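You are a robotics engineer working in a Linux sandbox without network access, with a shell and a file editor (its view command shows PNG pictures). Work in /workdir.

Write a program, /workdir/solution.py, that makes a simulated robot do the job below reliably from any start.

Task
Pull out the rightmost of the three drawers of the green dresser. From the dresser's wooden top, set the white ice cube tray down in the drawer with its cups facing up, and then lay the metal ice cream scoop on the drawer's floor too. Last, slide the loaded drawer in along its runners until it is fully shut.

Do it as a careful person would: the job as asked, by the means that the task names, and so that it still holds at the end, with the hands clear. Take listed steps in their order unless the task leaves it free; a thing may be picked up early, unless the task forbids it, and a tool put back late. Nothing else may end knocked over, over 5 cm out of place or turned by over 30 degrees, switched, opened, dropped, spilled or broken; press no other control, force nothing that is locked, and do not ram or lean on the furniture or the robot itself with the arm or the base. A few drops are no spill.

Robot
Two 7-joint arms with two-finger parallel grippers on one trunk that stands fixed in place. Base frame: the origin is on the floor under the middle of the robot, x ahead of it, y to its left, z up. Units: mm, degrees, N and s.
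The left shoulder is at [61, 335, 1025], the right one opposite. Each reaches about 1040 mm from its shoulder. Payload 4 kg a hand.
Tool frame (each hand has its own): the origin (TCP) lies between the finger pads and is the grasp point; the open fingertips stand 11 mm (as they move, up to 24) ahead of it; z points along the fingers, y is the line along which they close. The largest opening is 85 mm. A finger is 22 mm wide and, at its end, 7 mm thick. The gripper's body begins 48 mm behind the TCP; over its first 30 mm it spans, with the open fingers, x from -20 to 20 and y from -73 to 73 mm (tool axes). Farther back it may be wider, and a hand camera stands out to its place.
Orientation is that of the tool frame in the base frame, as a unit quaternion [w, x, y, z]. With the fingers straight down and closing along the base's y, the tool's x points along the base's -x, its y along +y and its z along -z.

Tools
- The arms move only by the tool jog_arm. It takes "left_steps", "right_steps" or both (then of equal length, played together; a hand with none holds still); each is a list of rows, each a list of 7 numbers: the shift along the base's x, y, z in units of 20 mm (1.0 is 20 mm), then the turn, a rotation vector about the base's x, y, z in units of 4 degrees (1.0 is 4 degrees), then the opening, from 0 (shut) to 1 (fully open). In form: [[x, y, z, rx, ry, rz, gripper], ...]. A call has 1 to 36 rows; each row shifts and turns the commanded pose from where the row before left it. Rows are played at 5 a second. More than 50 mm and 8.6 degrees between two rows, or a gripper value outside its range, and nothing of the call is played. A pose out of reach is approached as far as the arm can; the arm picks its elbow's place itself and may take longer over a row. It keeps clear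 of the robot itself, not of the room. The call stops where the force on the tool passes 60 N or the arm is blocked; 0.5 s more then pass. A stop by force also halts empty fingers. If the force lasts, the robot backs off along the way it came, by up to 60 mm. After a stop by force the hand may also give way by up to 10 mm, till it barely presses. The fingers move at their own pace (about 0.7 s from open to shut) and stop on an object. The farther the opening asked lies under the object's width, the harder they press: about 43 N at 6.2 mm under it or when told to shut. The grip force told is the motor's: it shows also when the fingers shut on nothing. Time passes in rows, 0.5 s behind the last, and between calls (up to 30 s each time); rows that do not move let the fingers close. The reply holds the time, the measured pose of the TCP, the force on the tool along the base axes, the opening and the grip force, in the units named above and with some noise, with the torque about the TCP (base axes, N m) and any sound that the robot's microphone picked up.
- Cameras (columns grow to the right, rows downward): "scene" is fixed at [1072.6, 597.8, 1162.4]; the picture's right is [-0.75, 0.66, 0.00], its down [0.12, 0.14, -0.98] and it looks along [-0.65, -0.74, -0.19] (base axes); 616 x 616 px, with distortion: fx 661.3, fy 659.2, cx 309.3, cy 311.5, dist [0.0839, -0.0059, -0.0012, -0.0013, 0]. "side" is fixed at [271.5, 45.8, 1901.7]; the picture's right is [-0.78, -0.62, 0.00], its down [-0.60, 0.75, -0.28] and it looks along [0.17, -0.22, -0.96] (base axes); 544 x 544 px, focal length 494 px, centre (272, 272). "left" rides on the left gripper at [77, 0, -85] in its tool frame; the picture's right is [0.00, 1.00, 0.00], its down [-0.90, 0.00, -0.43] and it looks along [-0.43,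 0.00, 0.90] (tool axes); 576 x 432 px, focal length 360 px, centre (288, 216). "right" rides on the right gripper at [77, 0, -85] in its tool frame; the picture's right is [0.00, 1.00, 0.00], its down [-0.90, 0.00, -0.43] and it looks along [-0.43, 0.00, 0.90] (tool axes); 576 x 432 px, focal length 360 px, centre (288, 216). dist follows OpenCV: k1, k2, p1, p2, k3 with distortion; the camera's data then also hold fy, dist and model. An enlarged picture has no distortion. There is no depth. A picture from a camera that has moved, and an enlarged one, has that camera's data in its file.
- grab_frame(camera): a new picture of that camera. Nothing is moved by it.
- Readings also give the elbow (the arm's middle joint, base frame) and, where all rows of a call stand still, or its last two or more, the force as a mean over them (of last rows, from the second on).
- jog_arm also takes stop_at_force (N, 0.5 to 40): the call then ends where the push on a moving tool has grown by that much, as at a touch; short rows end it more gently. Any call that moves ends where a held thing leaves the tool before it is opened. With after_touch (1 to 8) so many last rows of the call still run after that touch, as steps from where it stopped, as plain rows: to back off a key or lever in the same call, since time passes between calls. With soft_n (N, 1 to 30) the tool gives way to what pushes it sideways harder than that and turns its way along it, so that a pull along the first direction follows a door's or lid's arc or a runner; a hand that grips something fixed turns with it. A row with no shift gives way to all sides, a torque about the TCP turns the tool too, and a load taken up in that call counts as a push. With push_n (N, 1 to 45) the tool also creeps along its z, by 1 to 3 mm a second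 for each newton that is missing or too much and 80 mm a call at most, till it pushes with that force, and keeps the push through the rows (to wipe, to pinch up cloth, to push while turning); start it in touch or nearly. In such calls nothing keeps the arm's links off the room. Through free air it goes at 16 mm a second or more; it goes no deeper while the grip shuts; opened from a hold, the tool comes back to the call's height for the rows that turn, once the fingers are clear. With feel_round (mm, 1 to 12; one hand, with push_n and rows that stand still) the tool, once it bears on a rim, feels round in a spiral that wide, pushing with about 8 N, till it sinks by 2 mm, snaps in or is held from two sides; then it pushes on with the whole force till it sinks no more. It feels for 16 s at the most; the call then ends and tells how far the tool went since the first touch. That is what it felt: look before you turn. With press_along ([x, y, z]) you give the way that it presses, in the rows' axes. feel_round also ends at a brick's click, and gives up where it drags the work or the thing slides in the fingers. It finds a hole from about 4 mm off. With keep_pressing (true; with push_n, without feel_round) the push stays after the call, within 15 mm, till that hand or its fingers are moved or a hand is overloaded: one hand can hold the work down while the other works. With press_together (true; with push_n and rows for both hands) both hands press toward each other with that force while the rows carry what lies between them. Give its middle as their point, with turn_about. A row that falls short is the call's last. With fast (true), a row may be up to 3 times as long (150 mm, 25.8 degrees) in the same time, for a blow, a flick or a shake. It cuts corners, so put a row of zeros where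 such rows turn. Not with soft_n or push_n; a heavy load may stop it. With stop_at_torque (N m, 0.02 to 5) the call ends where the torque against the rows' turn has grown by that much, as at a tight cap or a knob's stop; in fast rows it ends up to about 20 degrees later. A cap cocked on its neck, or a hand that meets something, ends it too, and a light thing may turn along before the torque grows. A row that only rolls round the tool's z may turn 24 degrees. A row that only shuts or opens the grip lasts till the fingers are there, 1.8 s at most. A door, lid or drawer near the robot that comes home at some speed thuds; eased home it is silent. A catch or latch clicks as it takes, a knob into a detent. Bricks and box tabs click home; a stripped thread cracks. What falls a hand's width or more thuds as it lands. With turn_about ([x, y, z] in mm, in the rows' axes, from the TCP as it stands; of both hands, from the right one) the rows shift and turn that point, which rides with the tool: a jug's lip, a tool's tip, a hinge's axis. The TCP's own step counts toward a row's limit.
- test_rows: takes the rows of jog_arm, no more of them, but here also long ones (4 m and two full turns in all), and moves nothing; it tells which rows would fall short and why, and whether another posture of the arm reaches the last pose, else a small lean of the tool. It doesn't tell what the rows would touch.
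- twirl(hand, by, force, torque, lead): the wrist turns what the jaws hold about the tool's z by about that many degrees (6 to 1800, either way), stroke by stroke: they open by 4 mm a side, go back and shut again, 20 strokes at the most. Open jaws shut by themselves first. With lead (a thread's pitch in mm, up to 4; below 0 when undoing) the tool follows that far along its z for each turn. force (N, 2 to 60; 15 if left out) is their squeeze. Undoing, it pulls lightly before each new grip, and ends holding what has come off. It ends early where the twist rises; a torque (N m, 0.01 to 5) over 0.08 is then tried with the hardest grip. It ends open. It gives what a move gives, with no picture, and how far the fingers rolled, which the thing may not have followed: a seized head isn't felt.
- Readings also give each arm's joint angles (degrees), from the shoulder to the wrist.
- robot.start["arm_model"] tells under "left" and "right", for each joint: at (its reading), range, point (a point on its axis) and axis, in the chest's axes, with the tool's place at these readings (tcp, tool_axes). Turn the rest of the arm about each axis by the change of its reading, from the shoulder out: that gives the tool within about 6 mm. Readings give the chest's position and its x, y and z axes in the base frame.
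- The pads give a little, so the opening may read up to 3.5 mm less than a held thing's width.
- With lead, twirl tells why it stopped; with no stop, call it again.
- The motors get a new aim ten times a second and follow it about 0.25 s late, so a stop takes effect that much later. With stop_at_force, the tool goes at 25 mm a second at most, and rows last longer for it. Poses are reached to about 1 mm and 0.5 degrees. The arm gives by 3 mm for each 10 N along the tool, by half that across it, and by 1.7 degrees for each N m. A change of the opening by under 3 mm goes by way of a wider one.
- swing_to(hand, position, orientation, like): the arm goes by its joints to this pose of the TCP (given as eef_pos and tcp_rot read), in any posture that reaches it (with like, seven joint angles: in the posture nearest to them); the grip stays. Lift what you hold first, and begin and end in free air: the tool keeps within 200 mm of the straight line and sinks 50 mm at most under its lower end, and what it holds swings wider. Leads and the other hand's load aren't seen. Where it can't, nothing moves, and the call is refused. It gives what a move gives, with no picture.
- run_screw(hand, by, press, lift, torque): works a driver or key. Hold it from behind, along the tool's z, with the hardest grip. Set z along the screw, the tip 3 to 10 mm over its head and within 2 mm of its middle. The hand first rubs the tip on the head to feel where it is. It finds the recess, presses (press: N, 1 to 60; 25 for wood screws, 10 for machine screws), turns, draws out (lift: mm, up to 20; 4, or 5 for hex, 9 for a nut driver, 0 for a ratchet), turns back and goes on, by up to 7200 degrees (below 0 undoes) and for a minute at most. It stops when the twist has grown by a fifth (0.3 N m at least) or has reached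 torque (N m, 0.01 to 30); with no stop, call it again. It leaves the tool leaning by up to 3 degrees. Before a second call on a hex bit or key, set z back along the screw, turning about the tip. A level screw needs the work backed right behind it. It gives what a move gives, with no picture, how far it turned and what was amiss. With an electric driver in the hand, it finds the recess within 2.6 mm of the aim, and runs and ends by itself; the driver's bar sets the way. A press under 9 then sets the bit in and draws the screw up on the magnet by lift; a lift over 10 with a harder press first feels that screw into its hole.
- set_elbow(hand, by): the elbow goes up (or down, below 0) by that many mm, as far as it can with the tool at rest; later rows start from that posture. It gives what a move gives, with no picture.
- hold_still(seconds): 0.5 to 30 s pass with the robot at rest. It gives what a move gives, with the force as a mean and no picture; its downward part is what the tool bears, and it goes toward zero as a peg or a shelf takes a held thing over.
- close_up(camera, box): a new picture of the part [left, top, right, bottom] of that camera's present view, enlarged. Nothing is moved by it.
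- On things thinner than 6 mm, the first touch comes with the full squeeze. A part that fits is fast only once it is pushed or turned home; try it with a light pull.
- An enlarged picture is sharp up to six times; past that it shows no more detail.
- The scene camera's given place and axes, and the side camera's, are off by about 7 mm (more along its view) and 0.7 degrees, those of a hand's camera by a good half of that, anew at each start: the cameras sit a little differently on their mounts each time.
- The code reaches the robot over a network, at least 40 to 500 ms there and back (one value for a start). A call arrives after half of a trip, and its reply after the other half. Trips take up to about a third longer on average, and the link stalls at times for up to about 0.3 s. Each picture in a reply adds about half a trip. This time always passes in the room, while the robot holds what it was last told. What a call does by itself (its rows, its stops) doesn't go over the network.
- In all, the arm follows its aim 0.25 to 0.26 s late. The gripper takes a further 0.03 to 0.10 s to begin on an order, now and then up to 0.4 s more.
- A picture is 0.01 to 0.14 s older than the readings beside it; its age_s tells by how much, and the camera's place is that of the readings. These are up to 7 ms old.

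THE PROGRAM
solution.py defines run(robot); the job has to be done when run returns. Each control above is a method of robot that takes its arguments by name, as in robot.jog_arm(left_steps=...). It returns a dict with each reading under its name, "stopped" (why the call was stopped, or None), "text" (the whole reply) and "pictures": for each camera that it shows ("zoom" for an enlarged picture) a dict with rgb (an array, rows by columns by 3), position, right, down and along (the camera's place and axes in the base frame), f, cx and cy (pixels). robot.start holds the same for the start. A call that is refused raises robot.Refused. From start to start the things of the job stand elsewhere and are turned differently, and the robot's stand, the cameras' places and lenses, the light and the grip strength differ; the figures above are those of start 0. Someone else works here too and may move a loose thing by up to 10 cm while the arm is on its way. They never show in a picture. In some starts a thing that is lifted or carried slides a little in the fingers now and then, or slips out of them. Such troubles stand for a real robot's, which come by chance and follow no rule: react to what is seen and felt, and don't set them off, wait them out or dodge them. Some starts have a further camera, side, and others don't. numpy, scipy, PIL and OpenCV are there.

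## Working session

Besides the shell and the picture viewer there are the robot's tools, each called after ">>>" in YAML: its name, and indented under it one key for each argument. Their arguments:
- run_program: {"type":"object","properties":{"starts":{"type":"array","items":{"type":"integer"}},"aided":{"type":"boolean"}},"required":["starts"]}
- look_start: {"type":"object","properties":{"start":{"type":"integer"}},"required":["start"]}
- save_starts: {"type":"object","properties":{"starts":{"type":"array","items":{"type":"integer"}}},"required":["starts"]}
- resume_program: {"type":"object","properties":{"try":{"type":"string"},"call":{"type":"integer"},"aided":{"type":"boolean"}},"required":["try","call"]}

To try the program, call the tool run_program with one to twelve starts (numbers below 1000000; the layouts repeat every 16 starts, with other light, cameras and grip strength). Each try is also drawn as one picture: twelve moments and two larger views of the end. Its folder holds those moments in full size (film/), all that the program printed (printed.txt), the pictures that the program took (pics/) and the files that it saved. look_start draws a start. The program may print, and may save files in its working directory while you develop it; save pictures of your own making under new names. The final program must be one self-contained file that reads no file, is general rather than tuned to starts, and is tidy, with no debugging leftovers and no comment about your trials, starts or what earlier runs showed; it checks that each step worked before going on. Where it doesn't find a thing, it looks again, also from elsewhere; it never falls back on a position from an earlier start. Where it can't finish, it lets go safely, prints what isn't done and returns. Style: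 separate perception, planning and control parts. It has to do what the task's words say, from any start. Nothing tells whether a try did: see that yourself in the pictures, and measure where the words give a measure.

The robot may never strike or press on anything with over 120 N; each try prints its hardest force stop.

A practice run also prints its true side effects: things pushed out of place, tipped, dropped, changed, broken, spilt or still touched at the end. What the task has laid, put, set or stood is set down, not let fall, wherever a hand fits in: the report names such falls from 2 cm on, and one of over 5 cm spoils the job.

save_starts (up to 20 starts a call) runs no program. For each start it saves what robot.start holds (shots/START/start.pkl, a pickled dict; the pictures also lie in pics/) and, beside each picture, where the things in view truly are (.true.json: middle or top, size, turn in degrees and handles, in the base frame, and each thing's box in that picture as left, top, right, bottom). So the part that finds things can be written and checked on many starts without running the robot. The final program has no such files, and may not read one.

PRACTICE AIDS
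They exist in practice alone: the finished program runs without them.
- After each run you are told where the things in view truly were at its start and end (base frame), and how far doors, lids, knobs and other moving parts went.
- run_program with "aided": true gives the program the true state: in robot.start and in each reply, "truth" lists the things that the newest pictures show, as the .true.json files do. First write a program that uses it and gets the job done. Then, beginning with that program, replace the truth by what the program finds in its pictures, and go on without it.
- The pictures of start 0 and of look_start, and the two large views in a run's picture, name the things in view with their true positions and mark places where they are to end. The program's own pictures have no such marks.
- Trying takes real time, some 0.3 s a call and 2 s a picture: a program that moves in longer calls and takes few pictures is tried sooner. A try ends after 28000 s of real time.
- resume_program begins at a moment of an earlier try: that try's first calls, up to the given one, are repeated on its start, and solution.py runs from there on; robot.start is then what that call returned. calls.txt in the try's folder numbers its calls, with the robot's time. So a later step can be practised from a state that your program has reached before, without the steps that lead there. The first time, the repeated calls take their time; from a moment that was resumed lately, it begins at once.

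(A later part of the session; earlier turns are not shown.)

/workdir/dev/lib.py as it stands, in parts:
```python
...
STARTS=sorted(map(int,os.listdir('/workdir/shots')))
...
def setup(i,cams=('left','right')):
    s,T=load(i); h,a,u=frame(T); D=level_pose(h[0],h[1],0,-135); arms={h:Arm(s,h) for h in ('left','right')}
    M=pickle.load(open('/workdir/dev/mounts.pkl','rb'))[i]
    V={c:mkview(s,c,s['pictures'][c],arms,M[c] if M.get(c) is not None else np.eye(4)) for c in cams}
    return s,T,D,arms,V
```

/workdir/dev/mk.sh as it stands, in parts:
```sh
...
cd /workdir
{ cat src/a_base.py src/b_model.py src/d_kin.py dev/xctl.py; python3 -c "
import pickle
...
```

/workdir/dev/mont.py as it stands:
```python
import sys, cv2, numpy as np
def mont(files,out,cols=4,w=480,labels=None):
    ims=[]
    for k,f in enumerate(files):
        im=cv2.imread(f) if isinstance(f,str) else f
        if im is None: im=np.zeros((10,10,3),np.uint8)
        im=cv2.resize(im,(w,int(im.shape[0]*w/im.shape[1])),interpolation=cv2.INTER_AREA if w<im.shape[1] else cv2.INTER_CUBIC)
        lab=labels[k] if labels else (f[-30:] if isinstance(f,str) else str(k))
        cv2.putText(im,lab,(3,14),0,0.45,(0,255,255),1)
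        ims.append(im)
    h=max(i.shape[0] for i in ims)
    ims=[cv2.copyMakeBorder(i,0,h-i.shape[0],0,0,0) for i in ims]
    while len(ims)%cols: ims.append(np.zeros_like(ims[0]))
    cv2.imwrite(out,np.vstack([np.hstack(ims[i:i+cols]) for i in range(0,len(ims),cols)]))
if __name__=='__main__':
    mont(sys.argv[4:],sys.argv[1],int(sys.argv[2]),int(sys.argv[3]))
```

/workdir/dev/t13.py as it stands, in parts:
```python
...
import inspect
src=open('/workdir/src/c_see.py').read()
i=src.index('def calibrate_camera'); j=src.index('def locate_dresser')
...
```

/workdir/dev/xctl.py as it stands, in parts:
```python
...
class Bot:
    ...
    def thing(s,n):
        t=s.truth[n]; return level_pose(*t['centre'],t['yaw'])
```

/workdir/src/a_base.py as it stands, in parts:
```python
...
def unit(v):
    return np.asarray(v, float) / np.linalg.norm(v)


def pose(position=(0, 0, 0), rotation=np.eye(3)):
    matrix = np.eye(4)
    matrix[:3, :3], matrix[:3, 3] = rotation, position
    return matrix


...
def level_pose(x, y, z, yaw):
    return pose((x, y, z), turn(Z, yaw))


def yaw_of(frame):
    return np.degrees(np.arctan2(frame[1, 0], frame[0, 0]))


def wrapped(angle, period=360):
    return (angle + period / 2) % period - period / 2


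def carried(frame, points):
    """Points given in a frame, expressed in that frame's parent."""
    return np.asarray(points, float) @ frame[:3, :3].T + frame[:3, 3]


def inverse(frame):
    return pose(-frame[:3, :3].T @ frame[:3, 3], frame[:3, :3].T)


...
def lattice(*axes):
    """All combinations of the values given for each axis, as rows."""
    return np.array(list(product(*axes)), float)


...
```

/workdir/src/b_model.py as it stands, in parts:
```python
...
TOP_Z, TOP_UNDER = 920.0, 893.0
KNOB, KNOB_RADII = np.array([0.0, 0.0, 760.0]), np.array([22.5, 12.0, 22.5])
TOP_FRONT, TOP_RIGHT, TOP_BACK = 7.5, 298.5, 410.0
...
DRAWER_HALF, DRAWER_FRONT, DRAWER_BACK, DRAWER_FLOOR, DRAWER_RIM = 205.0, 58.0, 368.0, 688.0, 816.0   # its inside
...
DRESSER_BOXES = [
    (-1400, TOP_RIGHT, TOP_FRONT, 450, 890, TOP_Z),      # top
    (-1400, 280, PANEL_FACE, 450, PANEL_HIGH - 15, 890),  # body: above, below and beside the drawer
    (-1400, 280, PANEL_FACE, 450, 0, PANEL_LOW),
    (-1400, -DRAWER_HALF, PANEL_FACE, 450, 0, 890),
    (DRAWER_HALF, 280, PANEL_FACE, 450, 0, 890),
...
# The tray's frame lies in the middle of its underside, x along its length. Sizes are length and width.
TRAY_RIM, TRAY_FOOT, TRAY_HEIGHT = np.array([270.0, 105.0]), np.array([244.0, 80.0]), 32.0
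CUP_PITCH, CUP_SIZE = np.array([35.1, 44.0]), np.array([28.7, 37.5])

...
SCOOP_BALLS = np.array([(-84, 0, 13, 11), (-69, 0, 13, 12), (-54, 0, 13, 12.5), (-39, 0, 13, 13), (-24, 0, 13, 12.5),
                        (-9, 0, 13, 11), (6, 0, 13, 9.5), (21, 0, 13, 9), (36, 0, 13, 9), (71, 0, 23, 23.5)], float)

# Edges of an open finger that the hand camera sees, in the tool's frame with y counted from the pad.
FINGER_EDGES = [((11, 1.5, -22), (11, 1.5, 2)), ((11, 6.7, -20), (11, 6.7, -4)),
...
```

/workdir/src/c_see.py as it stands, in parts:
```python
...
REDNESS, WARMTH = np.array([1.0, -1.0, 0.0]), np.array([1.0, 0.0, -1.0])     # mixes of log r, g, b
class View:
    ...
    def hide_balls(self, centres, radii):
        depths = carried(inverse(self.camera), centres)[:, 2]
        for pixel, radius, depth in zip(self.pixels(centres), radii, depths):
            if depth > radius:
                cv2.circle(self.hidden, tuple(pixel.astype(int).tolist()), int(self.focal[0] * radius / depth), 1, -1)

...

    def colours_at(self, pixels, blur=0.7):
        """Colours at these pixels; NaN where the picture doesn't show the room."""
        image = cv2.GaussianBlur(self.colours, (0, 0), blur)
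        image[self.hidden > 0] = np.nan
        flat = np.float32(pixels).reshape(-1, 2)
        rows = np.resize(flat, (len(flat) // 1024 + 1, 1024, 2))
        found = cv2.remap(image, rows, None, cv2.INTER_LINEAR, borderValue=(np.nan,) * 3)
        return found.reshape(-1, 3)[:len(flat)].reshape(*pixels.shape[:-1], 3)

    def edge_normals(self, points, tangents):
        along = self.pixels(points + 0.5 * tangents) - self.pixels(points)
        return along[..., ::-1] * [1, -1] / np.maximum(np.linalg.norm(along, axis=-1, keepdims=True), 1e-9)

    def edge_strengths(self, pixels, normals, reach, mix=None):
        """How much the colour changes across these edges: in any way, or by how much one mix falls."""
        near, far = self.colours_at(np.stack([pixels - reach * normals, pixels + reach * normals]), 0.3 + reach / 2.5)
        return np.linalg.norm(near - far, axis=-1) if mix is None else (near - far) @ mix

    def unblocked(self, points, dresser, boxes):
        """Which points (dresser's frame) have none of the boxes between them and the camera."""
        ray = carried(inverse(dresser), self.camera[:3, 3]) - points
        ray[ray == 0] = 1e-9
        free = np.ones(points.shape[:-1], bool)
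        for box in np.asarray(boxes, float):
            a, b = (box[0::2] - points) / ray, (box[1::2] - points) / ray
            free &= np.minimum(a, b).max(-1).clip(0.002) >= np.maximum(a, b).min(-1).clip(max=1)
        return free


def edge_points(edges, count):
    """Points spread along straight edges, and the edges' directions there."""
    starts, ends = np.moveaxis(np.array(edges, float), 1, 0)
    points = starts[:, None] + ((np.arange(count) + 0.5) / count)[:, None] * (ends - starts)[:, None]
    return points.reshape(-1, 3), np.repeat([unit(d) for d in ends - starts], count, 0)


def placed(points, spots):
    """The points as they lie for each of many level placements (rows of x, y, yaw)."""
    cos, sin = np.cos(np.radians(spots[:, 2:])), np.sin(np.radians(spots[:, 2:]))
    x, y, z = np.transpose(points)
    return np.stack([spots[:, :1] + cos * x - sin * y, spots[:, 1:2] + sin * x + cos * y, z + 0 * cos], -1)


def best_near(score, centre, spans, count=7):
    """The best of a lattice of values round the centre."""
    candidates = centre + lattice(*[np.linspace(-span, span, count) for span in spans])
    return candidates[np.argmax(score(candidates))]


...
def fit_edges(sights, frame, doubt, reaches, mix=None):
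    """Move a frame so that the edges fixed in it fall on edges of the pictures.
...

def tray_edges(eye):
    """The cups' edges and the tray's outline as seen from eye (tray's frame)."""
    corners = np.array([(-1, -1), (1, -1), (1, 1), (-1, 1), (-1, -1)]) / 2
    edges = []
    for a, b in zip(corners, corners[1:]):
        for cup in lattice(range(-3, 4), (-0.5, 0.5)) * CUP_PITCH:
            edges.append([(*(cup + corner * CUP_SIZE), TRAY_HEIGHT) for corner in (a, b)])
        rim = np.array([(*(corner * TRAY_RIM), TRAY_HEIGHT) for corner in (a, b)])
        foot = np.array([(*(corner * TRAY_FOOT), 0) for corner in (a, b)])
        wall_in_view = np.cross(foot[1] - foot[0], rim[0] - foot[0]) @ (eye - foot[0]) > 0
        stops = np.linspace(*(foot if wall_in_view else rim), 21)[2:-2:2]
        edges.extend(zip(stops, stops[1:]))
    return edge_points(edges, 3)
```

```bash
cd /workdir && python3 - <<'EOF'
p='src/b_model.py'; s=open(p).read()
s=s.replace("np.array([244.0, 80.0])","np.array([244.0, 78.0])").replace("np.array([35.1, 44.0]), np.array([28.7, 37.5])","np.array([35.1, 44.5]), np.array([28.6, 38.0])")
open(p,'w').write(s)
p='src/c_see.py'; s=open(p).read()
s=s[:s.index("def tray_edges")]
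s=s.replace('''    def colours_at(self''','''    def hide_all_but(self, dresser, surface, boxes):
        """Keep only those pixels whose rays get to this surface (dresser's frame) past all the boxes."""
        columns, rows = np.meshgrid(*[np.arange(size) for size in self.hidden.shape[::-1]])
        flat = (np.stack([columns, rows], -1) - self.centre) / self.focal
        camera = inverse(dresser) @ self.camera
        eye, rays = camera[:3, 3], np.dstack([flat, np.ones(flat.shape[:2])]) @ camera[:3, :3].T
        rays *= (surface.z - eye[2]) / np.minimum(rays[..., 2:], -1e-6)
        spots = eye[:2] + rays[..., :2]
        kept = (spots > surface.low).all(-1) & (spots < surface.high).all(-1)
        for box in np.asarray(boxes, float):
            a, b = (box[0::2] - eye) / rays[kept], (box[1::2] - eye) / rays[kept]
            kept[kept] = np.minimum(a, b).max(-1).clip(0) >= np.maximum(a, b).min(-1).clip(max=0.99)
        self.hidden[~kept] = 1

    def colours_at(self''')
i=s.index("    def unblocked"); j=s.index("def edge_points")
s=s[:i].rstrip()+"\n\n\n"+s[j:]
s+='''def locate_knob(view, expected):
    """The knob's middle (a frame turned like the dresser's) from its red outline; None if it isn't there."""
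    def outline(frame):
        eye = carried(inverse(frame), view.camera[:3, 3]) / KNOB_RADII
        sight, ring = unit(eye), np.radians(np.arange(0, 360, 8))[:, None]
        first = unit(np.cross(sight, Z))
        spokes = np.cos(ring) * first + np.sin(ring) * np.cross(sight, first)
        points = eye / (eye @ eye) + spokes * np.sqrt(1 - 1 / (eye @ eye))
        return points * KNOB_RADII, np.cross(sight, spokes) * KNOB_RADII

    def score(shifts):
        pixels = view.pixels(carried(expected, shifts[:, None] + points))
        return np.nan_to_num(view.edge_strengths(pixels, normals, 4, REDNESS)).mean(1)

    points, tangents = outline(expected)
    normals = view.edge_normals(carried(expected, points), tangents @ expected[:3, :3].T)
    frame = expected @ pose(best_near(score, np.zeros(3), (30, 30, 6), 21))
    for reaches in ((8, 5), (4, 3)):
        frame, met = fit_edges([(view, *outline(frame))], frame, [10, 10, 2, 0, 0, 0], reaches, REDNESS)
    return frame if met > 0.6 else None


def likeness(view, thing, frames):
    """For each placement: the evidence that the thing lies there, how closely the picture follows its
    pale shape against the wood (up to 1), and the share of the thing that is in view."""
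    points = np.vstack([thing.inner, thing.outer])
    warmth = view.colours_at(view.pixels(points @ frames[:, :3, :3].transpose(0, 2, 1) + frames[:, None, :3, 3]), 1.0) @ WARMTH
    seen = np.isfinite(warmth)
    counts = seen.sum(1, keepdims=True).clip(1)
    pale, shape = [seen * (values - (seen * values).sum(1, keepdims=True) / counts)
                   for values in (-np.nan_to_num(warmth), np.arange(len(points)) < len(thing.inner))]
    evidence = (pale * shape).sum(1)
    closeness = evidence / np.sqrt((pale ** 2 + seen * 0.005).sum(1) * (shape ** 2).sum(1) + 1e-9)
    return evidence, closeness, seen[:, :len(thing.inner)].mean(1)


def level_frames(spots, z):
    frames = np.tile(np.eye(4), (len(spots), 1, 1))
    frames[:, :3, :3] = Rotation.from_rotvec(spots[:, 2:] * Z, degrees=True).as_matrix()
    frames[:, :2, 3], frames[:, 2, 3] = spots[:, :2], z
    return frames


def search_surface(view, thing, dresser, surface):
    """The level placement (x, y, yaw) on the surface that looks most like the thing."""
    def score(spots):
        evidence, closeness, _ = likeness(view, thing, dresser @ level_frames(spots, surface.z))
        return evidence * np.abs(closeness)

    step = thing.search_step
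    cells = lattice(*[np.arange(low, high, step) for low, high in zip(surface.low, surface.high)], [surface.z + 15])
    warmth = view.colours_at(view.pixels(carried(dresser, cells)), 1.5) @ WARMTH
    if np.isfinite(warmth).sum() < 30:
        return None
    pale = cells[warmth < np.nanpercentile(warmth, 80) - 0.18, :2]
    if not len(pale):
        return None
    spots = np.array([(x, y, yaw) for (x, y), yaw in product(pale, range(0, thing.period, 6))])
    spot = spots[np.argmax(np.concatenate([score(part) for part in np.array_split(spots, len(spots) // 5000 + 1)]))]
    for spans in ((12, 12, 6), (4, 4, 2)):
        spot = best_near(score, spot, spans)
    return spot


def tray_edges(eye):
    """The tray's outline, and the near edges of its cups, as seen from eye (tray's frame)."""
    corners = np.array([(-1, -1), (1, -1), (1, 1), (-1, 1), (-1, -1)]) / 2
    outline, cups = [], []
    for a, b in zip(corners, corners[1:]):
        for cup in lattice(range(-3, 4), (-0.5, 0.5)) * CUP_PITCH:
            if (a + b) @ (eye[:2] - cup - (a + b) * CUP_SIZE / 2) > 0:
                cups.append([(*(cup + corner * CUP_SIZE), TRAY_HEIGHT) for corner in (a, b)])
        rim = np.array([(*(corner * TRAY_RIM), TRAY_HEIGHT) for corner in (a, b)])
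        foot = np.array([(*(corner * TRAY_FOOT), 0) for corner in (a, b)])
        wall_in_view = np.cross(foot[1] - foot[0], rim[0] - foot[0]) @ (eye - foot[0]) > 0
        outline.append(np.linspace(*(foot if wall_in_view else rim), 11)[[1, -2]])
    return [np.vstack(part) for part in zip(edge_points(outline, 20), edge_points(cups, 4))]


def fit_tray(view, frame, doubt):
    """The tray's pose from its edges, starting from a good guess, and the share of the edges that was met."""
    def score(spots):
        pixels = view.pixels(carried(frame, placed(points, spots)))
        return np.nan_to_num(view.edge_strengths(pixels, normals, 2 * scale)).clip(max=0.7).mean(1)

    eye = carried(inverse(frame), view.camera[:3, 3])
    scale = view.focal[0] / np.linalg.norm(eye)
    points, tangents = tray_edges(eye)
    normals = view.edge_normals(carried(frame, points), tangents @ frame[:3, :3].T)
    spot = best_near(score, np.zeros(3), (10, 6, 3), 11)
    return fit_edges([(view, points, tangents)], frame @ level_pose(*spot[:2], 0, spot[2]), doubt,
                     np.array([3.5, 2.5, 2.5]) * max(scale, 1))
'''
open(p,'w').write(s)
p='src/b_model.py'; s=open(p).read()
s=s.replace('''# Edges of an open finger''','''# inner and outer are points on a thing and on the wood close round it; period is the turn after which it looks the same.
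Thing = namedtuple("Thing", "name inner outer balls period search_step")
TRAY = Thing("ice cube tray", lattice(np.linspace(-127, 127, 15), np.linspace(-45, 45, 4), [TRAY_HEIGHT]),
             np.vstack([lattice(np.linspace(-130, 130, 15), (-64, 64), [24]),
                        lattice((-146, 146), np.linspace(-45, 45, 8), [24])]),
             np.vstack([lattice(np.linspace(-123, 123, 11), (-40, 0, 40), [20], [15]),
                        lattice(np.linspace(-115, 115, 7), (-32, 32), [8], [8])]), 180, 10)
SCOOP = Thing("ice cream scoop",
              np.vstack([SCOOP_BALLS[:, :3] + side * SCOOP_BALLS[:, 3:] * Y for side in (-0.55, 0, 0.55)]
                        + [SCOOP_BALLS[-1, :3] + offset for offset in lattice((-13, 13), (-11, 0, 11), [0])]),
              np.vstack([SCOOP_BALLS[:, :3] + side * (SCOOP_BALLS[:, 3:] + gap) * Y for side in (-1, 1) for gap in (5, 12)]
                        + [lattice((-102, 103), (-8, 0, 8), [16])]), SCOOP_BALLS, 360, 6)

Surface = namedtuple("Surface", "z low high")           # a level rectangle in the dresser's frame
TOP = Surface(TOP_Z, (-450, TOP_FRONT + 12), (TOP_RIGHT - 8, TOP_BACK))


def drawer_floor(travel):
    return Surface(DRAWER_FLOOR, (-DRAWER_HALF, DRAWER_FRONT - travel), (DRAWER_HALF, DRAWER_BACK - travel))


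# Edges of an open finger''')
open(p,'w').write(s)
EOF
cd dev && cat > t17.py <<'EOF'
from lib import *
import copy
np.set_printoptions(precision=2)
rows={0:[],1:[]}
for i in STARTS:
    s,T,D,arms,V=setup(i)
    for c,v0 in V.items():
        v=copy.deepcopy(v0); t0=time.time(); v.hide_all_but(D,TOP,DRESSER_BOXES)
        for k,th in enumerate((TRAY,SCOOP)):
            t=T[th.name]; F=level_pose(*t['centre'][:2],920,t['yaw'])
            sh=likeness(v,th,F[None])[2][0]
            spot=search_surface(v,th,D,TOP)
            if spot is not None:
                f=D@level_pose(*spot[:2],920,spot[2]); ev,cl,share=[x[0] for x in likeness(v,th,f[None])]
                e=inverse(F)@f; r=[i,sh,ev,cl,share,*e[:2,3],wrapped(yaw_of(e),th.period)]
                if k==0:
                    f,met=fit_tray(v,f,np.array([4,4,0,0,0,2.])); e=inverse(F)@f; r+=[*e[:2,3],wrapped(yaw_of(e),180),met]
                rows[k].append(r+[time.time()-t0])
            if k==0: b=TRAY.balls; v.hide_balls(carried(F,b[:,:3]),b[:,3]+10)
pickle.dump(rows,open('rows.pkl','wb'))
for k in rows:
    a=np.array(rows[k]); a=a[np.argsort(-a[:,1])]; 
    good=a[:,1]>.75
    print('good n',good.sum(),'mean',a[good,1:].mean(0),'\n max',np.abs(a[good,1:]).max(0),'\n min',a[good,1:].min(0))
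    for r in a[~good]:
        if r[3]>.45: print(int(r[0]),r[1:])
EOF
python3 t17.py
```

```text
good n 30 mean [ 0.91 14.02  0.96  0.91  0.42 -0.15  0.08  0.93  0.16  0.1   0.97  0.68] 
 max [ 1.   17.94  0.97  1.   45.46  4.    1.33 36.06  3.19  0.6   1.    0.82] 
 min [ 0.77  8.75  0.81  0.7  -7.77 -4.   -1.33 -2.18 -1.29 -0.6   0.81  0.55]
1017 [ 0.75  7.21  0.83  0.78 -3.09 -3.75  1.67  0.41 -0.98 -0.02  0.93  0.59]
24 [ 0.75 10.48  0.96  0.78  5.16  0.32 -3.   -1.02  0.57  0.06  1.    0.56]
1005 [ 0.72 10.4   0.97  0.73  2.02 -1.17 -0.33 -1.1   0.82 -0.11  0.94  0.52]
23 [ 0.68 12.54  0.97  0.68 -0.68 -1.63 -0.33 -0.2   0.09  0.16  0.97  0.71]
33 [  0.68   7.55   0.92   0.7  -41.42   1.43   0.   -35.26   0.23  -0.11   0.78   0.63]
8 [ 0.67  9.69  0.97  0.72  7.31 -3.31  1.   -1.47  0.05  0.2   1.    0.55]
1 [  0.65   7.01   0.9    0.67 -56.8    1.69   0.   -58.48   1.01  -0.18   0.79   0.62]
14 [ 0.65  7.02  0.85  0.7  -5.87 -2.64  1.   -1.21 -0.37 -0.5   0.84  0.57]
1009 [  0.65   7.8    0.95   0.67 -38.75   1.62   0.   -35.63   1.25  -0.16   0.87   0.62]
22 [ 0.63  9.28  0.97  0.65  6.83  1.85 -1.    1.43 -0.63  0.49  0.9   0.6 ]
19 [ 0.63  8.08  0.95  0.68 11.84  0.72 -0.67  0.38 -0.35 -0.17  0.93  0.64]
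1018 [ 0.6  10.43  0.97  0.65  2.08 -2.68  0.67  0.2  -0.1   0.29  0.98  0.69]
11 [ 0.58  9.55  0.96  0.6  -4.09 -0.17 -2.33  2.51  1.96  0.14  0.95  0.52]
500003 [ 0.55  8.02  0.95  0.57  6.82  2.55 -2.   -0.8   0.02 -0.33  0.96  0.6 ]
35 [ 0.55  8.61  0.95  0.57  7.45  2.32 -1.33 -0.96  0.34 -0.41  0.96  0.55]
1016 [ 0.53  8.8   0.97  0.58 11.81 -0.16  2.33 16.61 -0.14  0.04  0.77  0.6 ]
1019 [ 0.52  9.54  0.97  0.55 -6.03 -3.91 -3.   -0.14  0.45  0.15  0.97  0.55]
25 [  0.5    6.99   0.88   0.55 -17.67  -7.19  -1.   -27.17  -0.19  -0.23   0.88   0.57]
1007 [ 0.4   5.31  0.87  0.47 67.33  9.87  1.   63.11 -0.66 -0.55  0.78  0.51]
1004 [ 0.38  7.64  0.97  0.48 -1.34 15.37  5.67  1.99 11.7   5.76  0.53  0.64]
27 [  0.35   7.44   0.96   0.4   -8.52  -6.89  -5.     0.8  -12.6   -0.83   0.84   0.49]
28 [  0.3    6.94   0.97   0.43 -97.3   18.35  -4.33 -87.17   8.75  -5.49   0.48   0.56]
9 [ 0.28  5.76  0.97  0.33  0.48 -5.69  0.33 -0.73  3.93  0.05  0.91  0.44]
5 [ 0.28  5.05  0.97  0.32 13.68 -0.95 -2.   17.16  0.32  0.15  0.7   0.4 ]
31 [  0.27   5.32   0.92   0.47 -12.    28.01   0.33 -10.53  35.4   -0.6    0.62   0.48]
15 [ 0.22  5.18  0.96  0.4  17.68 26.99  0.33 23.89 33.91 -0.3   0.55  0.56]
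12 [  0.15   5.1    0.97   0.27 -44.84  22.94   1.   -41.05  31.47  -0.17   0.57   0.51]
21 [ 0.12  4.43  0.97  0.28 14.62 -5.11  0.    0.46 -0.03  0.19  0.98  0.38]
1013 [  0.12   2.58   0.97   0.12   2.15 -10.9    2.67  -1.45 -15.84  -1.54   0.58   0.38]
500002 [ 0.08  3.08  0.94  0.17 65.5  29.64  9.   69.61 35.26  6.16  0.3   0.43]
7 [  0.08   2.64   0.87   0.12 132.43   5.08   0.33 123.91   2.01   3.48   0.5    0.34]
500004 [   0.05    1.69    0.77    0.1  -102.54   15.22  -54.33 -107.62   21.39  -56.18    0.43    0.41]
1006 [   0.03    2.1     0.7     0.13 -121.71   -7.22   14.33 -126.07   -2.91   18.87    0.28    0.41]
4 [   0.03    1.77    0.97    0.08 -119.38    5.51  -35.67 -110.44    7.08  -32.35    0.5     0.35]
14 [  0.02   1.84   0.68   0.12 -89.37 -46.51  11.67 -88.54 -36.81   7.73   0.3    0.39]
18 [ 0.02  1.17  0.97  0.07 28.86 27.66 -9.   21.18 37.27 -0.28  0.6   0.38]
35 [   0.02    0.92    0.59    0.1    39.38 -272.51  -24.     31.46 -271.76  -21.28    0.55    0.33]
6 [  0.02   1.59   0.76   0.1   81.44 -39.77  40.33  83.03 -45.44  31.43   0.25   0.3 ]
19 [  0.02   1.28   0.97   0.07 109.97  -4.49  78.   117.7   -0.35  85.42   0.5    0.36]
34 [  0.     1.69   0.67   0.2  139.66 173.62 -28.33 137.25 180.43 -23.95   0.53   0.34]
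20 [   0.      0.82    0.62    0.08  -99.82  -58.17  -19.67 -101.25  -49.75  -14.84    0.35    0.33]
9 [   0.      1.41    0.82    0.08 -359.81  -46.62  -19.   -351.32  -43.05  -22.69    0.6     0.32]
10 [   0.      0.7     0.71    0.07 -177.29 -290.67   54.   -178.24 -299.28   49.11    0.62    0.32]
12 [  0.     1.53   0.47   0.42 166.43 239.51  52.33 157.92 240.73  50.73   0.46   0.31]
15 [  0.     1.26   0.72   0.12 192.91 117.89 -29.67 202.17 121.36 -35.43   0.41   0.34]
16 [   0.      0.8     0.45    0.13   51.57 -239.57  -48.67   58.05 -248.22  -48.88    0.47    0.35]
17 [   0.      2.57    0.47    0.5  -204.56 -179.06  -16.67 -209.82 -180.35  -18.73    0.4     0.43]
8 [   0.      1.55    0.5     0.32  -14.94 -394.72  -28.33   -7.57 -397.53  -30.98    0.41    0.35]
26 [   0.      0.79    0.62    0.12 -179.29 -229.67   80.   -174.82 -240.1    81.5     0.32    0.33]
23 [  0.     0.92   0.49   0.18 314.3  -65.86  26.33 325.49 -68.11  24.09   0.4    0.39]
24 [   0.      1.25    0.84    0.12  -22.31 -424.53  -48.33  -12.4  -420.02  -45.37    0.58    0.38]
25 [   0.      2.42    0.46    0.43 -403.27   -6.97  -61.   -403.54  -12.08  -53.58    0.49    0.38]
1012 [  0.     0.81   0.58   0.08 -91.83 -56.27 -29.67 -94.25 -59.91 -29.58   0.45   0.34]
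1011 [   0.      1.04    0.52    0.17   41.37 -276.78  -22.     39.13 -266.96  -20.53    0.54    0.35]
1014 [  0.     1.35   0.96   0.07  14.63 -31.93   5.67  22.22 -37.67   0.11   0.4    0.32]
1009 [   0.      1.51    0.66    0.13 -211.72 -172.21  -20.   -204.11 -166.5   -15.98    0.44    0.32]
1007 [  0.     0.41   0.48   0.13 207.16 142.29  -3.67 197.42 145.17  -0.24   0.48   0.32]
1008 [   0.      1.31    0.56    0.13   55.96 -250.75  -51.33   58.66 -258.61  -50.94    0.41    0.34]
500001 [   0.      1.9     0.46    0.43 -240.38 -154.16  -24.   -232.1  -157.79  -27.25    0.6     0.35]
1018 [   0.      1.05    0.49    0.2  -162.03 -296.66   50.   -163.75 -305.8    50.95    0.44    0.34]
1017 [   0.      1.89    0.49    0.35 -418.89  -29.8   -34.33 -407.11  -32.57  -39.94    0.57    0.36]
1016 [   0.      1.22    0.72    0.15  -29.11 -415.09  -45.67  -28.67 -407.78  -42.18    0.46    0.31]
1015 [  0.     1.69   0.58   0.2  309.82 -80.52 -31.   306.15 -84.65 -33.32   0.42   0.38]
good n 18 mean [ 0.9   7.78  0.88  0.91  0.47 -0.31 10.19  0.8 ] 
 max [  1.    10.27   0.92   1.    25.16   5.89 174.67   1.1 ] 
 min [ 0.78  5.34  0.79  0.64 -8.49 -5.89 -4.33  0.5 ]
500002 [ 0.75  7.54  0.89  0.78 -3.59 -0.14 -1.    0.64]
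1015 [ 0.75  6.41  0.83  0.75 -3.    0.15  1.    0.9 ]
21 [ 0.75  6.55  0.87  0.72 25.51  1.03 -4.33  1.07]
25 [ 0.75  6.02  0.89  0.75 -2.47  0.92 -1.    0.59]
0 [ 0.75  6.16  0.83  0.75  2.19 -3.39 -0.67  0.85]
8 [ 0.75  5.04  0.86  0.78 -0.1  -0.92 -0.67  0.51]
1009 [ 0.75  6.43  0.91  0.81  2.38  3.43 -1.67  0.81]
18 [ 0.72  7.73  0.89  0.78 -5.28  1.57 -3.    0.58]
23 [ 0.69  5.7   0.87  0.89 -4.9   4.62 -1.67  1.  ]
17 [0.69 6.32 0.91 0.81 5.29 4.08 1.   0.95]
500002 [ 0.67  7.02  0.94  0.78 -0.3   3.9  -2.33  0.87]
10 [ 0.67  5.84  0.84  0.67 -7.52 -4.7   1.33  0.87]
1017 [ 0.58  4.77  0.87  0.58  3.51  0.9  -2.67  0.51]
1016 [ 0.56  3.52  0.86  0.5   1.6  -3.37  2.67  0.43]
1010 [ 0.56  5.53  0.88  0.58 -3.31  1.95 -0.33  0.58]
16 [ 0.5   4.75  0.8   0.58 -8.07 -5.16 -4.67  0.84]
5 [ 0.47  3.98  0.83  0.47 -3.88  0.47 -1.67  0.79]
24 [ 0.47  3.39  0.86  0.47  5.09  0.48 -0.    0.53]
1016 [  0.47   3.78   0.81   0.56 -81.27   1.81 171.33   0.76]
34 [   0.44    3.34    0.7     0.42   47.55    2.33 -147.67    0.51]
1015 [  0.44   3.7    0.88   0.53   5.39 -10.21   7.     0.54]
9 [   0.42    3.24    0.57    0.5    13.01   -3.37 -162.      0.57]
9 [   0.42    3.77    0.74    0.5     1.01  -10.7  -161.33    0.46]
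32 [ 0.42  4.82  0.83  0.5  -1.18  0.1  -1.33  0.81]
15 [  0.39   4.02   0.9    0.47 -21.72  -3.62  -7.33   0.49]
1009 [ 0.36  2.96  0.85  0.42 28.66 -3.59 -9.    0.43]
4 [  0.36   2.82   0.76   0.39  49.02  -9.42 154.     0.48]
12 [  0.36   3.82   0.81   0.42  -8.44 -10.17  -7.67   0.67]
500004 [  0.33   3.39   0.61   0.5   21.14   0.91 158.67   0.56]
1011 [  0.33   3.86   0.7    0.5  -21.88   2.42  -2.67   0.51]
7 [  0.31   2.94   0.83   0.5   53.97  -3.46 -12.33   0.47]
28 [   0.25    2.23    0.55    0.42  -72.62    5.94 -154.33    0.67]
19 [  0.25   3.03   0.62   0.44 -24.39  24.31  22.67   0.48]
8 [  0.22   1.85   0.87   0.28 -45.92  -0.63 -10.     0.64]
35 [  0.22   3.03   0.62   0.47 -36.63   9.29  10.67   0.44]
30 [  0.19   2.87   0.52   0.47  34.73   5.24 148.33   0.67]
1008 [  0.14   2.8    0.61   0.47 -46.6  -22.81 -31.     0.81]
32 [  0.11   2.51   0.59   0.5   78.75  13.23 -85.33   0.41]
24 [   0.11    1.18    0.8     0.19  -43.26    4.46 -172.      0.64]
1 [  0.08   2.12   0.92   0.19  68.98  -7.83 171.     0.38]
1008 [   0.08    1.73    0.8     0.22   -0.85    0.61 -164.33    0.41]
18 [  0.08   3.12   0.53   0.67  73.98   6.11 -43.67   0.9 ]
1014 [   0.08    1.78    0.67    0.31 -102.25    8.94  148.      0.68]
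500003 [  0.08   1.71   0.66   0.25 -83.28   5.13 -72.     0.41]
1018 [  0.08   1.81   0.59   0.44  75.06   7.58 -86.     0.43]
31 [  0.08   1.91   0.88   0.22 -68.45  -3.54 174.67   0.39]
3 [  0.03   1.59   0.69   0.25 -89.66   6.71 -90.67   0.37]
16 [  0.03   0.82   0.92   0.08 -26.72   2.53 178.     0.42]
1006 [  0.03   1.1    0.82   0.11  76.56   0.6  -25.67   0.66]
1007 [  0.03   1.01   0.75   0.11  80.36   7.55 121.33   0.41]
26 [  0.     1.96   0.66   0.5   43.81   7.41 -10.67   0.43]
25 [  0.     0.28   0.47   0.11 418.6  422.72 -51.     0.63]
20 [  0.     0.55   0.49   0.31 -84.43 206.99 -77.33   0.4 ]
23 [  0.     1.62   0.66   0.31  73.29   4.46 159.     0.48]
13 [   0.      0.09    0.47    0.06 -130.75  417.8  -164.      0.9 ]
10 [  0.     1.9    0.74   0.28  89.    -4.73 156.     0.41]
14 [   0.      1.23    0.92    0.08   93.02   -6.01 -157.      0.46]
29 [   0.      0.39    0.63    0.17 -137.27  407.18  -97.33    0.69]
35 [   0.      0.62    0.47    0.31 -335.42 -188.93  -64.67    0.62]
19 [   0.      0.62    0.56    0.22 -299.43 -250.96  -64.      0.72]
1011 [   0.      0.52    0.48    0.22 -295.45 -254.32  -61.33    0.82]
1018 [ 0.    0.7   0.62  0.19 19.85 27.44  2.    0.81]
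500003 [   0.      0.56    0.51    0.25 -316.34 -224.16  -65.33    0.67]
```

```bash
cd /workdir/dev && cat x5.py | head -70; grep -h -i "stop\b\|stopped\|left the\|slip" ../runs/00[4567]_start0/printed.txt | cut -c1-260 | sort | uniq -c | sort -rn | head -8; grep -h "      |" ../runs/00[34567]_start0/printed.txt | cut -c1-150 | sed 's/[-0-9.]\+/N/g' | sort | uniq -c | sort -rn | head -20
```

```text
def run(robot):
    import io,contextlib
    b=Bot(robot); b.snap('side'); D=level_pose(547,-179,0,-135); travel=260; h='right'
    def grasp(T,x,lean,side,sg,z):
        R=turn(X,side)@turn(Y,lean); point=R@-Z
        g=T@tool_pose(np.array([x,0,z-13])-23*point,point,R@Y*sg)
        return [backed(g,70),backed(g,35),g]
    def tr(tag): t=b.truth['ice cream scoop']; print('     ==',tag,t['centre'],t['yaw'],t['tilt'],t['foot_top_z'])
    for x,lean,side,z,op in ((-20,0,0,3,50),(-45,0,0,3,50),(0,0,0,3,50),(-25,40,0,8,50),(-25,15,15,7,42)):
        print('#####',x,lean,side,z)
        b.move(h,shifted(b.aim[h],Z*30),grip=op/85)
        for k in range(2):
            T=b.thing('ice cream scoop'); tr('before')
            opts=[Option(grasp(T,x,lean*l,side*m,sg,z),0,(sg,l,m)) for sg in (1,-1) for l in (1,-1) for m in (1,-1)]
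            p=b.plan(h,D,travel,opts)
            if p is None: break
            with contextlib.redirect_stdout(io.StringIO()):
                b.swing(h,p.route); b.snap(h); b.move(h,p.option.path[1],step=8); b.snap(h)
            if np.abs(T-b.thing('ice cream scoop')).max()<3: break
            b.move(h,p.option.path[0])
        if p is None: continue
        b.move(h,p.option.path[2],step=4,stop_at_force=5)
        b.grip(h,0); b.snap(h); tr('gripped')
        b.move(h,shifted(b.aim[h],Z*40),step=10); b.snap(h); tr('lifted')
        b.note(robot.jog_arm(right_steps=[[1,0,0,0,0,0,0]]*2+[[-1,0,0,0,0,0,0]]*2+[[0,0,0,0,0,0,0]]*10)); b.still(h,2); b.snap(h); tr('shaken')
        b.move(h,shifted(b.aim[h],-Z*44),step=5,stop_at_force=4); b.grip(h,op/85)
        b.move(h,p.option.path[0],step=8); b.snap(h); tr('released')
      1 move err [20.2 -0.3  4.3] 0.4 pos [736.0, -230.6, 946.3] F [-1.3, 1.1, 0.2] w 26.7 stopped in row 9 (right hand): the force on the tool changed by as muc
      1 move err [0.2 0.8 5. ] 0.1 pos [730.7, -229.1, 949.5] F [-0.7, 0.1, 0.6] w 27.5 stopped in row 9 (right hand): the force on the tool changed by as muc
      1 move err [-1.4 -0.5  3.8] 0.1 pos [505.1, -365.8, 960.0] F [0.1, -0.7, 1.4] w 4.7 stopped in row 9 (right hand): the force on the tool changed by as muc
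      1 move err [-0.5  0.5 11.1] 0.1 pos [526.9, -372.0, 960.1] F [-0.2, -1.1, -0.5] w 5.1 stopped in row 9 (right hand): the force on the tool changed by as muc
      1 move err [-0.1  0.9  4.3] 0.1 pos [468.4, -380.5, 957.2] F [-1.1, -0.1, 0.9] w 4.9 stopped in row 9 (right hand): the force on the tool changed by as muc
      1 move err [ 0.5 -0.3  4.7] 0.1 pos [427.2, -325.5, 957.3] F [1.1, 0.5, -0.2] w 4.8 stopped in row 9 (right hand): the force on the tool changed by as muc
      1 move err [ 0.4 -0.1  3.1] 0.2 pos [428.5, -300.6, 952.1] F [0.5, 0.7, 0.5] w 4.7 stopped in row 9 (right hand): the force on the tool changed by as muc
      1 move err [ 0.2 -0.  20.7] 0.3 pos [504.5, -365.1, 978.0] F [-0.4, 0.1, 1.2] w 0.1 stopped in row 7 (right hand): the force on the tool changed by as muc
      3       | right hand out of reach, approached as far as the arm can: row N (row N: joint N, N at its end (N is at the shoulder); short by N mm and N
      2       | stopped in row N (right hand): the force on the tool changed by as much as was asked; the commanded pose now lies on the row's line, as far a
      1       | right hand out of reach, approached as far as the arm can: row N (row N: joint N at its end (N is at the shoulder); short by N mm and N d
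```

```bash
cd /workdir/dev && grep -h "stopped in row" ../runs/00[34567]_start0/printed.txt | grep "|" | cut -c1-420 | head -3; grep -n -A12 "#####" ../runs/007_start0/printed.txt | cut -c1-200 | sed -n 1,40p; python3 mont.py o.png 4 440 ../runs/006_start0/pics/{085,088,090,095,119,121,124,135}_right.png; cat ../runs/007_start0/calls.txt | tail -3 | cut -c1-300
```

```text
      | stopped in row 13 (right hand): the force on the tool changed by as much as was asked; the commanded pose now lies on the row's line, as far along as the tool got
      | stopped in row 12 (right hand): the force on the tool changed by as much as was asked; the commanded pose now lies on the row's line, as far along as the tool got
1:##### -20 0 0 3
2-move err [ 0.  -1.1 -0.6] 0.0 pos [487.2, -344.2, 1029.3] F [0.2, -0.1, 0.6] w 50.0 
3-     == before [721.0, -211.0, 933.0] 75.0 0 [920.0, 946.0]
4-plan right 30 (-1, 1, 1) [-168.4  -60.1 -137.8   15.1  -37.8  108.3   74.1] 1
5-move err [-0.4  0.7  0.1] 0.3 pos [715.4, -229.6, 946.1] F [-0.3, -0.5, -0.9] w 50.0 
6-grip pos [715.6, -229.9, 946.3] F [-0.1, -0.5, -0.3] w 26.7 
7-     == gripped [721.0, -211.0, 933.0] 75.0 1 [920.0, 946.0]
8-move err [ 0.4  0.  -0.8] 0.4 pos [716.2, -230.3, 985.2] F [0.4, -0.1, -1.8] w 26.7 
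9-     == lifted [721.0, -212.0, 971.0] 75.0 1 [957.0, 985.0]
10-still pos [736.7, -230.7, 985.1] F [-0.9, -0.1, -1.6] w 26.7 
11-     == shaken [742.0, -213.0, 971.0] 75.0 1 [957.0, 985.0]
12-move err [20.2 -0.3  4.3] 0.4 pos [736.0, -230.6, 946.3] F [-1.3, 1.1, 0.2] w 26.7 stopped in row 9 (right hand): the force on the tool changed by as muc
13-grip pos [736.1, -230.6, 946.3] F [-0.3, -0.4, 0.0] w 49.9 
--
16:##### -45 0 0 3
17-move err [ -0.3   0.4 -16.1] 0.4 pos [715.5, -229.9, 1029.9] F [-0.8, 0.3, 0.3] w 49.9 
18-      | right hand out of reach, approached as far as the arm can: row 1 (row 1: joint 4 at its end (1 is at the shoulder); short by 15.0 mm and 0.0 degrees)
19-     == before [741.0, -213.0, 933.0] 75.0 1 [919.0, 946.0]
20-no plan right 0
21:##### 0 0 0 3
22-move err [ -0.4   0.6 -42.9] 0.3 pos [715.4, -229.7, 1033.1] F [0.6, -0.2, 0.1] w 49.9 
23-      | right hand out of reach, approached as far as the arm can: row 1 (row 1: joint 4, 6 at its end (1 is at the shoulder); short by 28.0 mm and 0.0 degrees)
24-     == before [741.0, -213.0, 933.0] 75.0 1 [919.0, 946.0]
25-no plan right 0
26:##### -25 40 0 8
27-move err [ -0.7   0.6 -71.8] 0.3 pos [715.1, -229.7, 1034.2] F [0.8, -0.6, -0.1] w 49.9 
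28-      | right hand out of reach, approached as far as the arm can: row 1 (row 1: joint 4, 6 at its end (1 is at the shoulder); short by 29.0 mm and 0.0 degrees)
29-     == before [741.0, -213.0, 933.0] 75.0 1 [919.0, 946.0]
30-no plan right 0
31:##### -25 15 15 7
32-move err [  -0.9    0.6 -100.7] 0.3 pos [714.9, -229.7, 1035.3] F [-0.2, 0.5, -0.1] w 41.9 
33-      | right hand out of reach, approached as far as the arm can: row 1 (row 1: joint 4, 6 at its end (1 is at the shoulder); short by 29.0 mm and 0.0 degrees)
34-     == before [741.0, -213.0, 933.0] 75.0 1 [919.0, 946.0]
35-plan right 4 (-1, 1, -1) [-150.4  -55.1 -134.4   34.8  -17.1   89.4   69.1] 1
36-move err [-0.6 -0.7  1.7] 0.1 pos [729.9, -230.6, 950.2] F [-0.2, 1.1, 2.6] w 41.9 
37-grip pos [729.7, -229.9, 949.7] F [1.2, 0.5, 3.3] w 27.5 
38-     == gripped [739.0, -212.0, 933.0] 74.0 3 [919.0, 947.0]
39-move err [-0.9  0.2  0.4] 0.3 pos [729.6, -229.7, 988.9] F [-0.3, -0.1, -0.9] w 27.5 
40-     == lifted [739.0, -212.0, 972.0] 74.0 3 [958.0, 986.0]
41-still pos [729.9, -231.1, 989.3] F [-1.0, -0.6, -0.8] w 27.5 
96 161.6 s jog_arm
97 164.3 s jog_arm
98 164.7 s grab_frame
```

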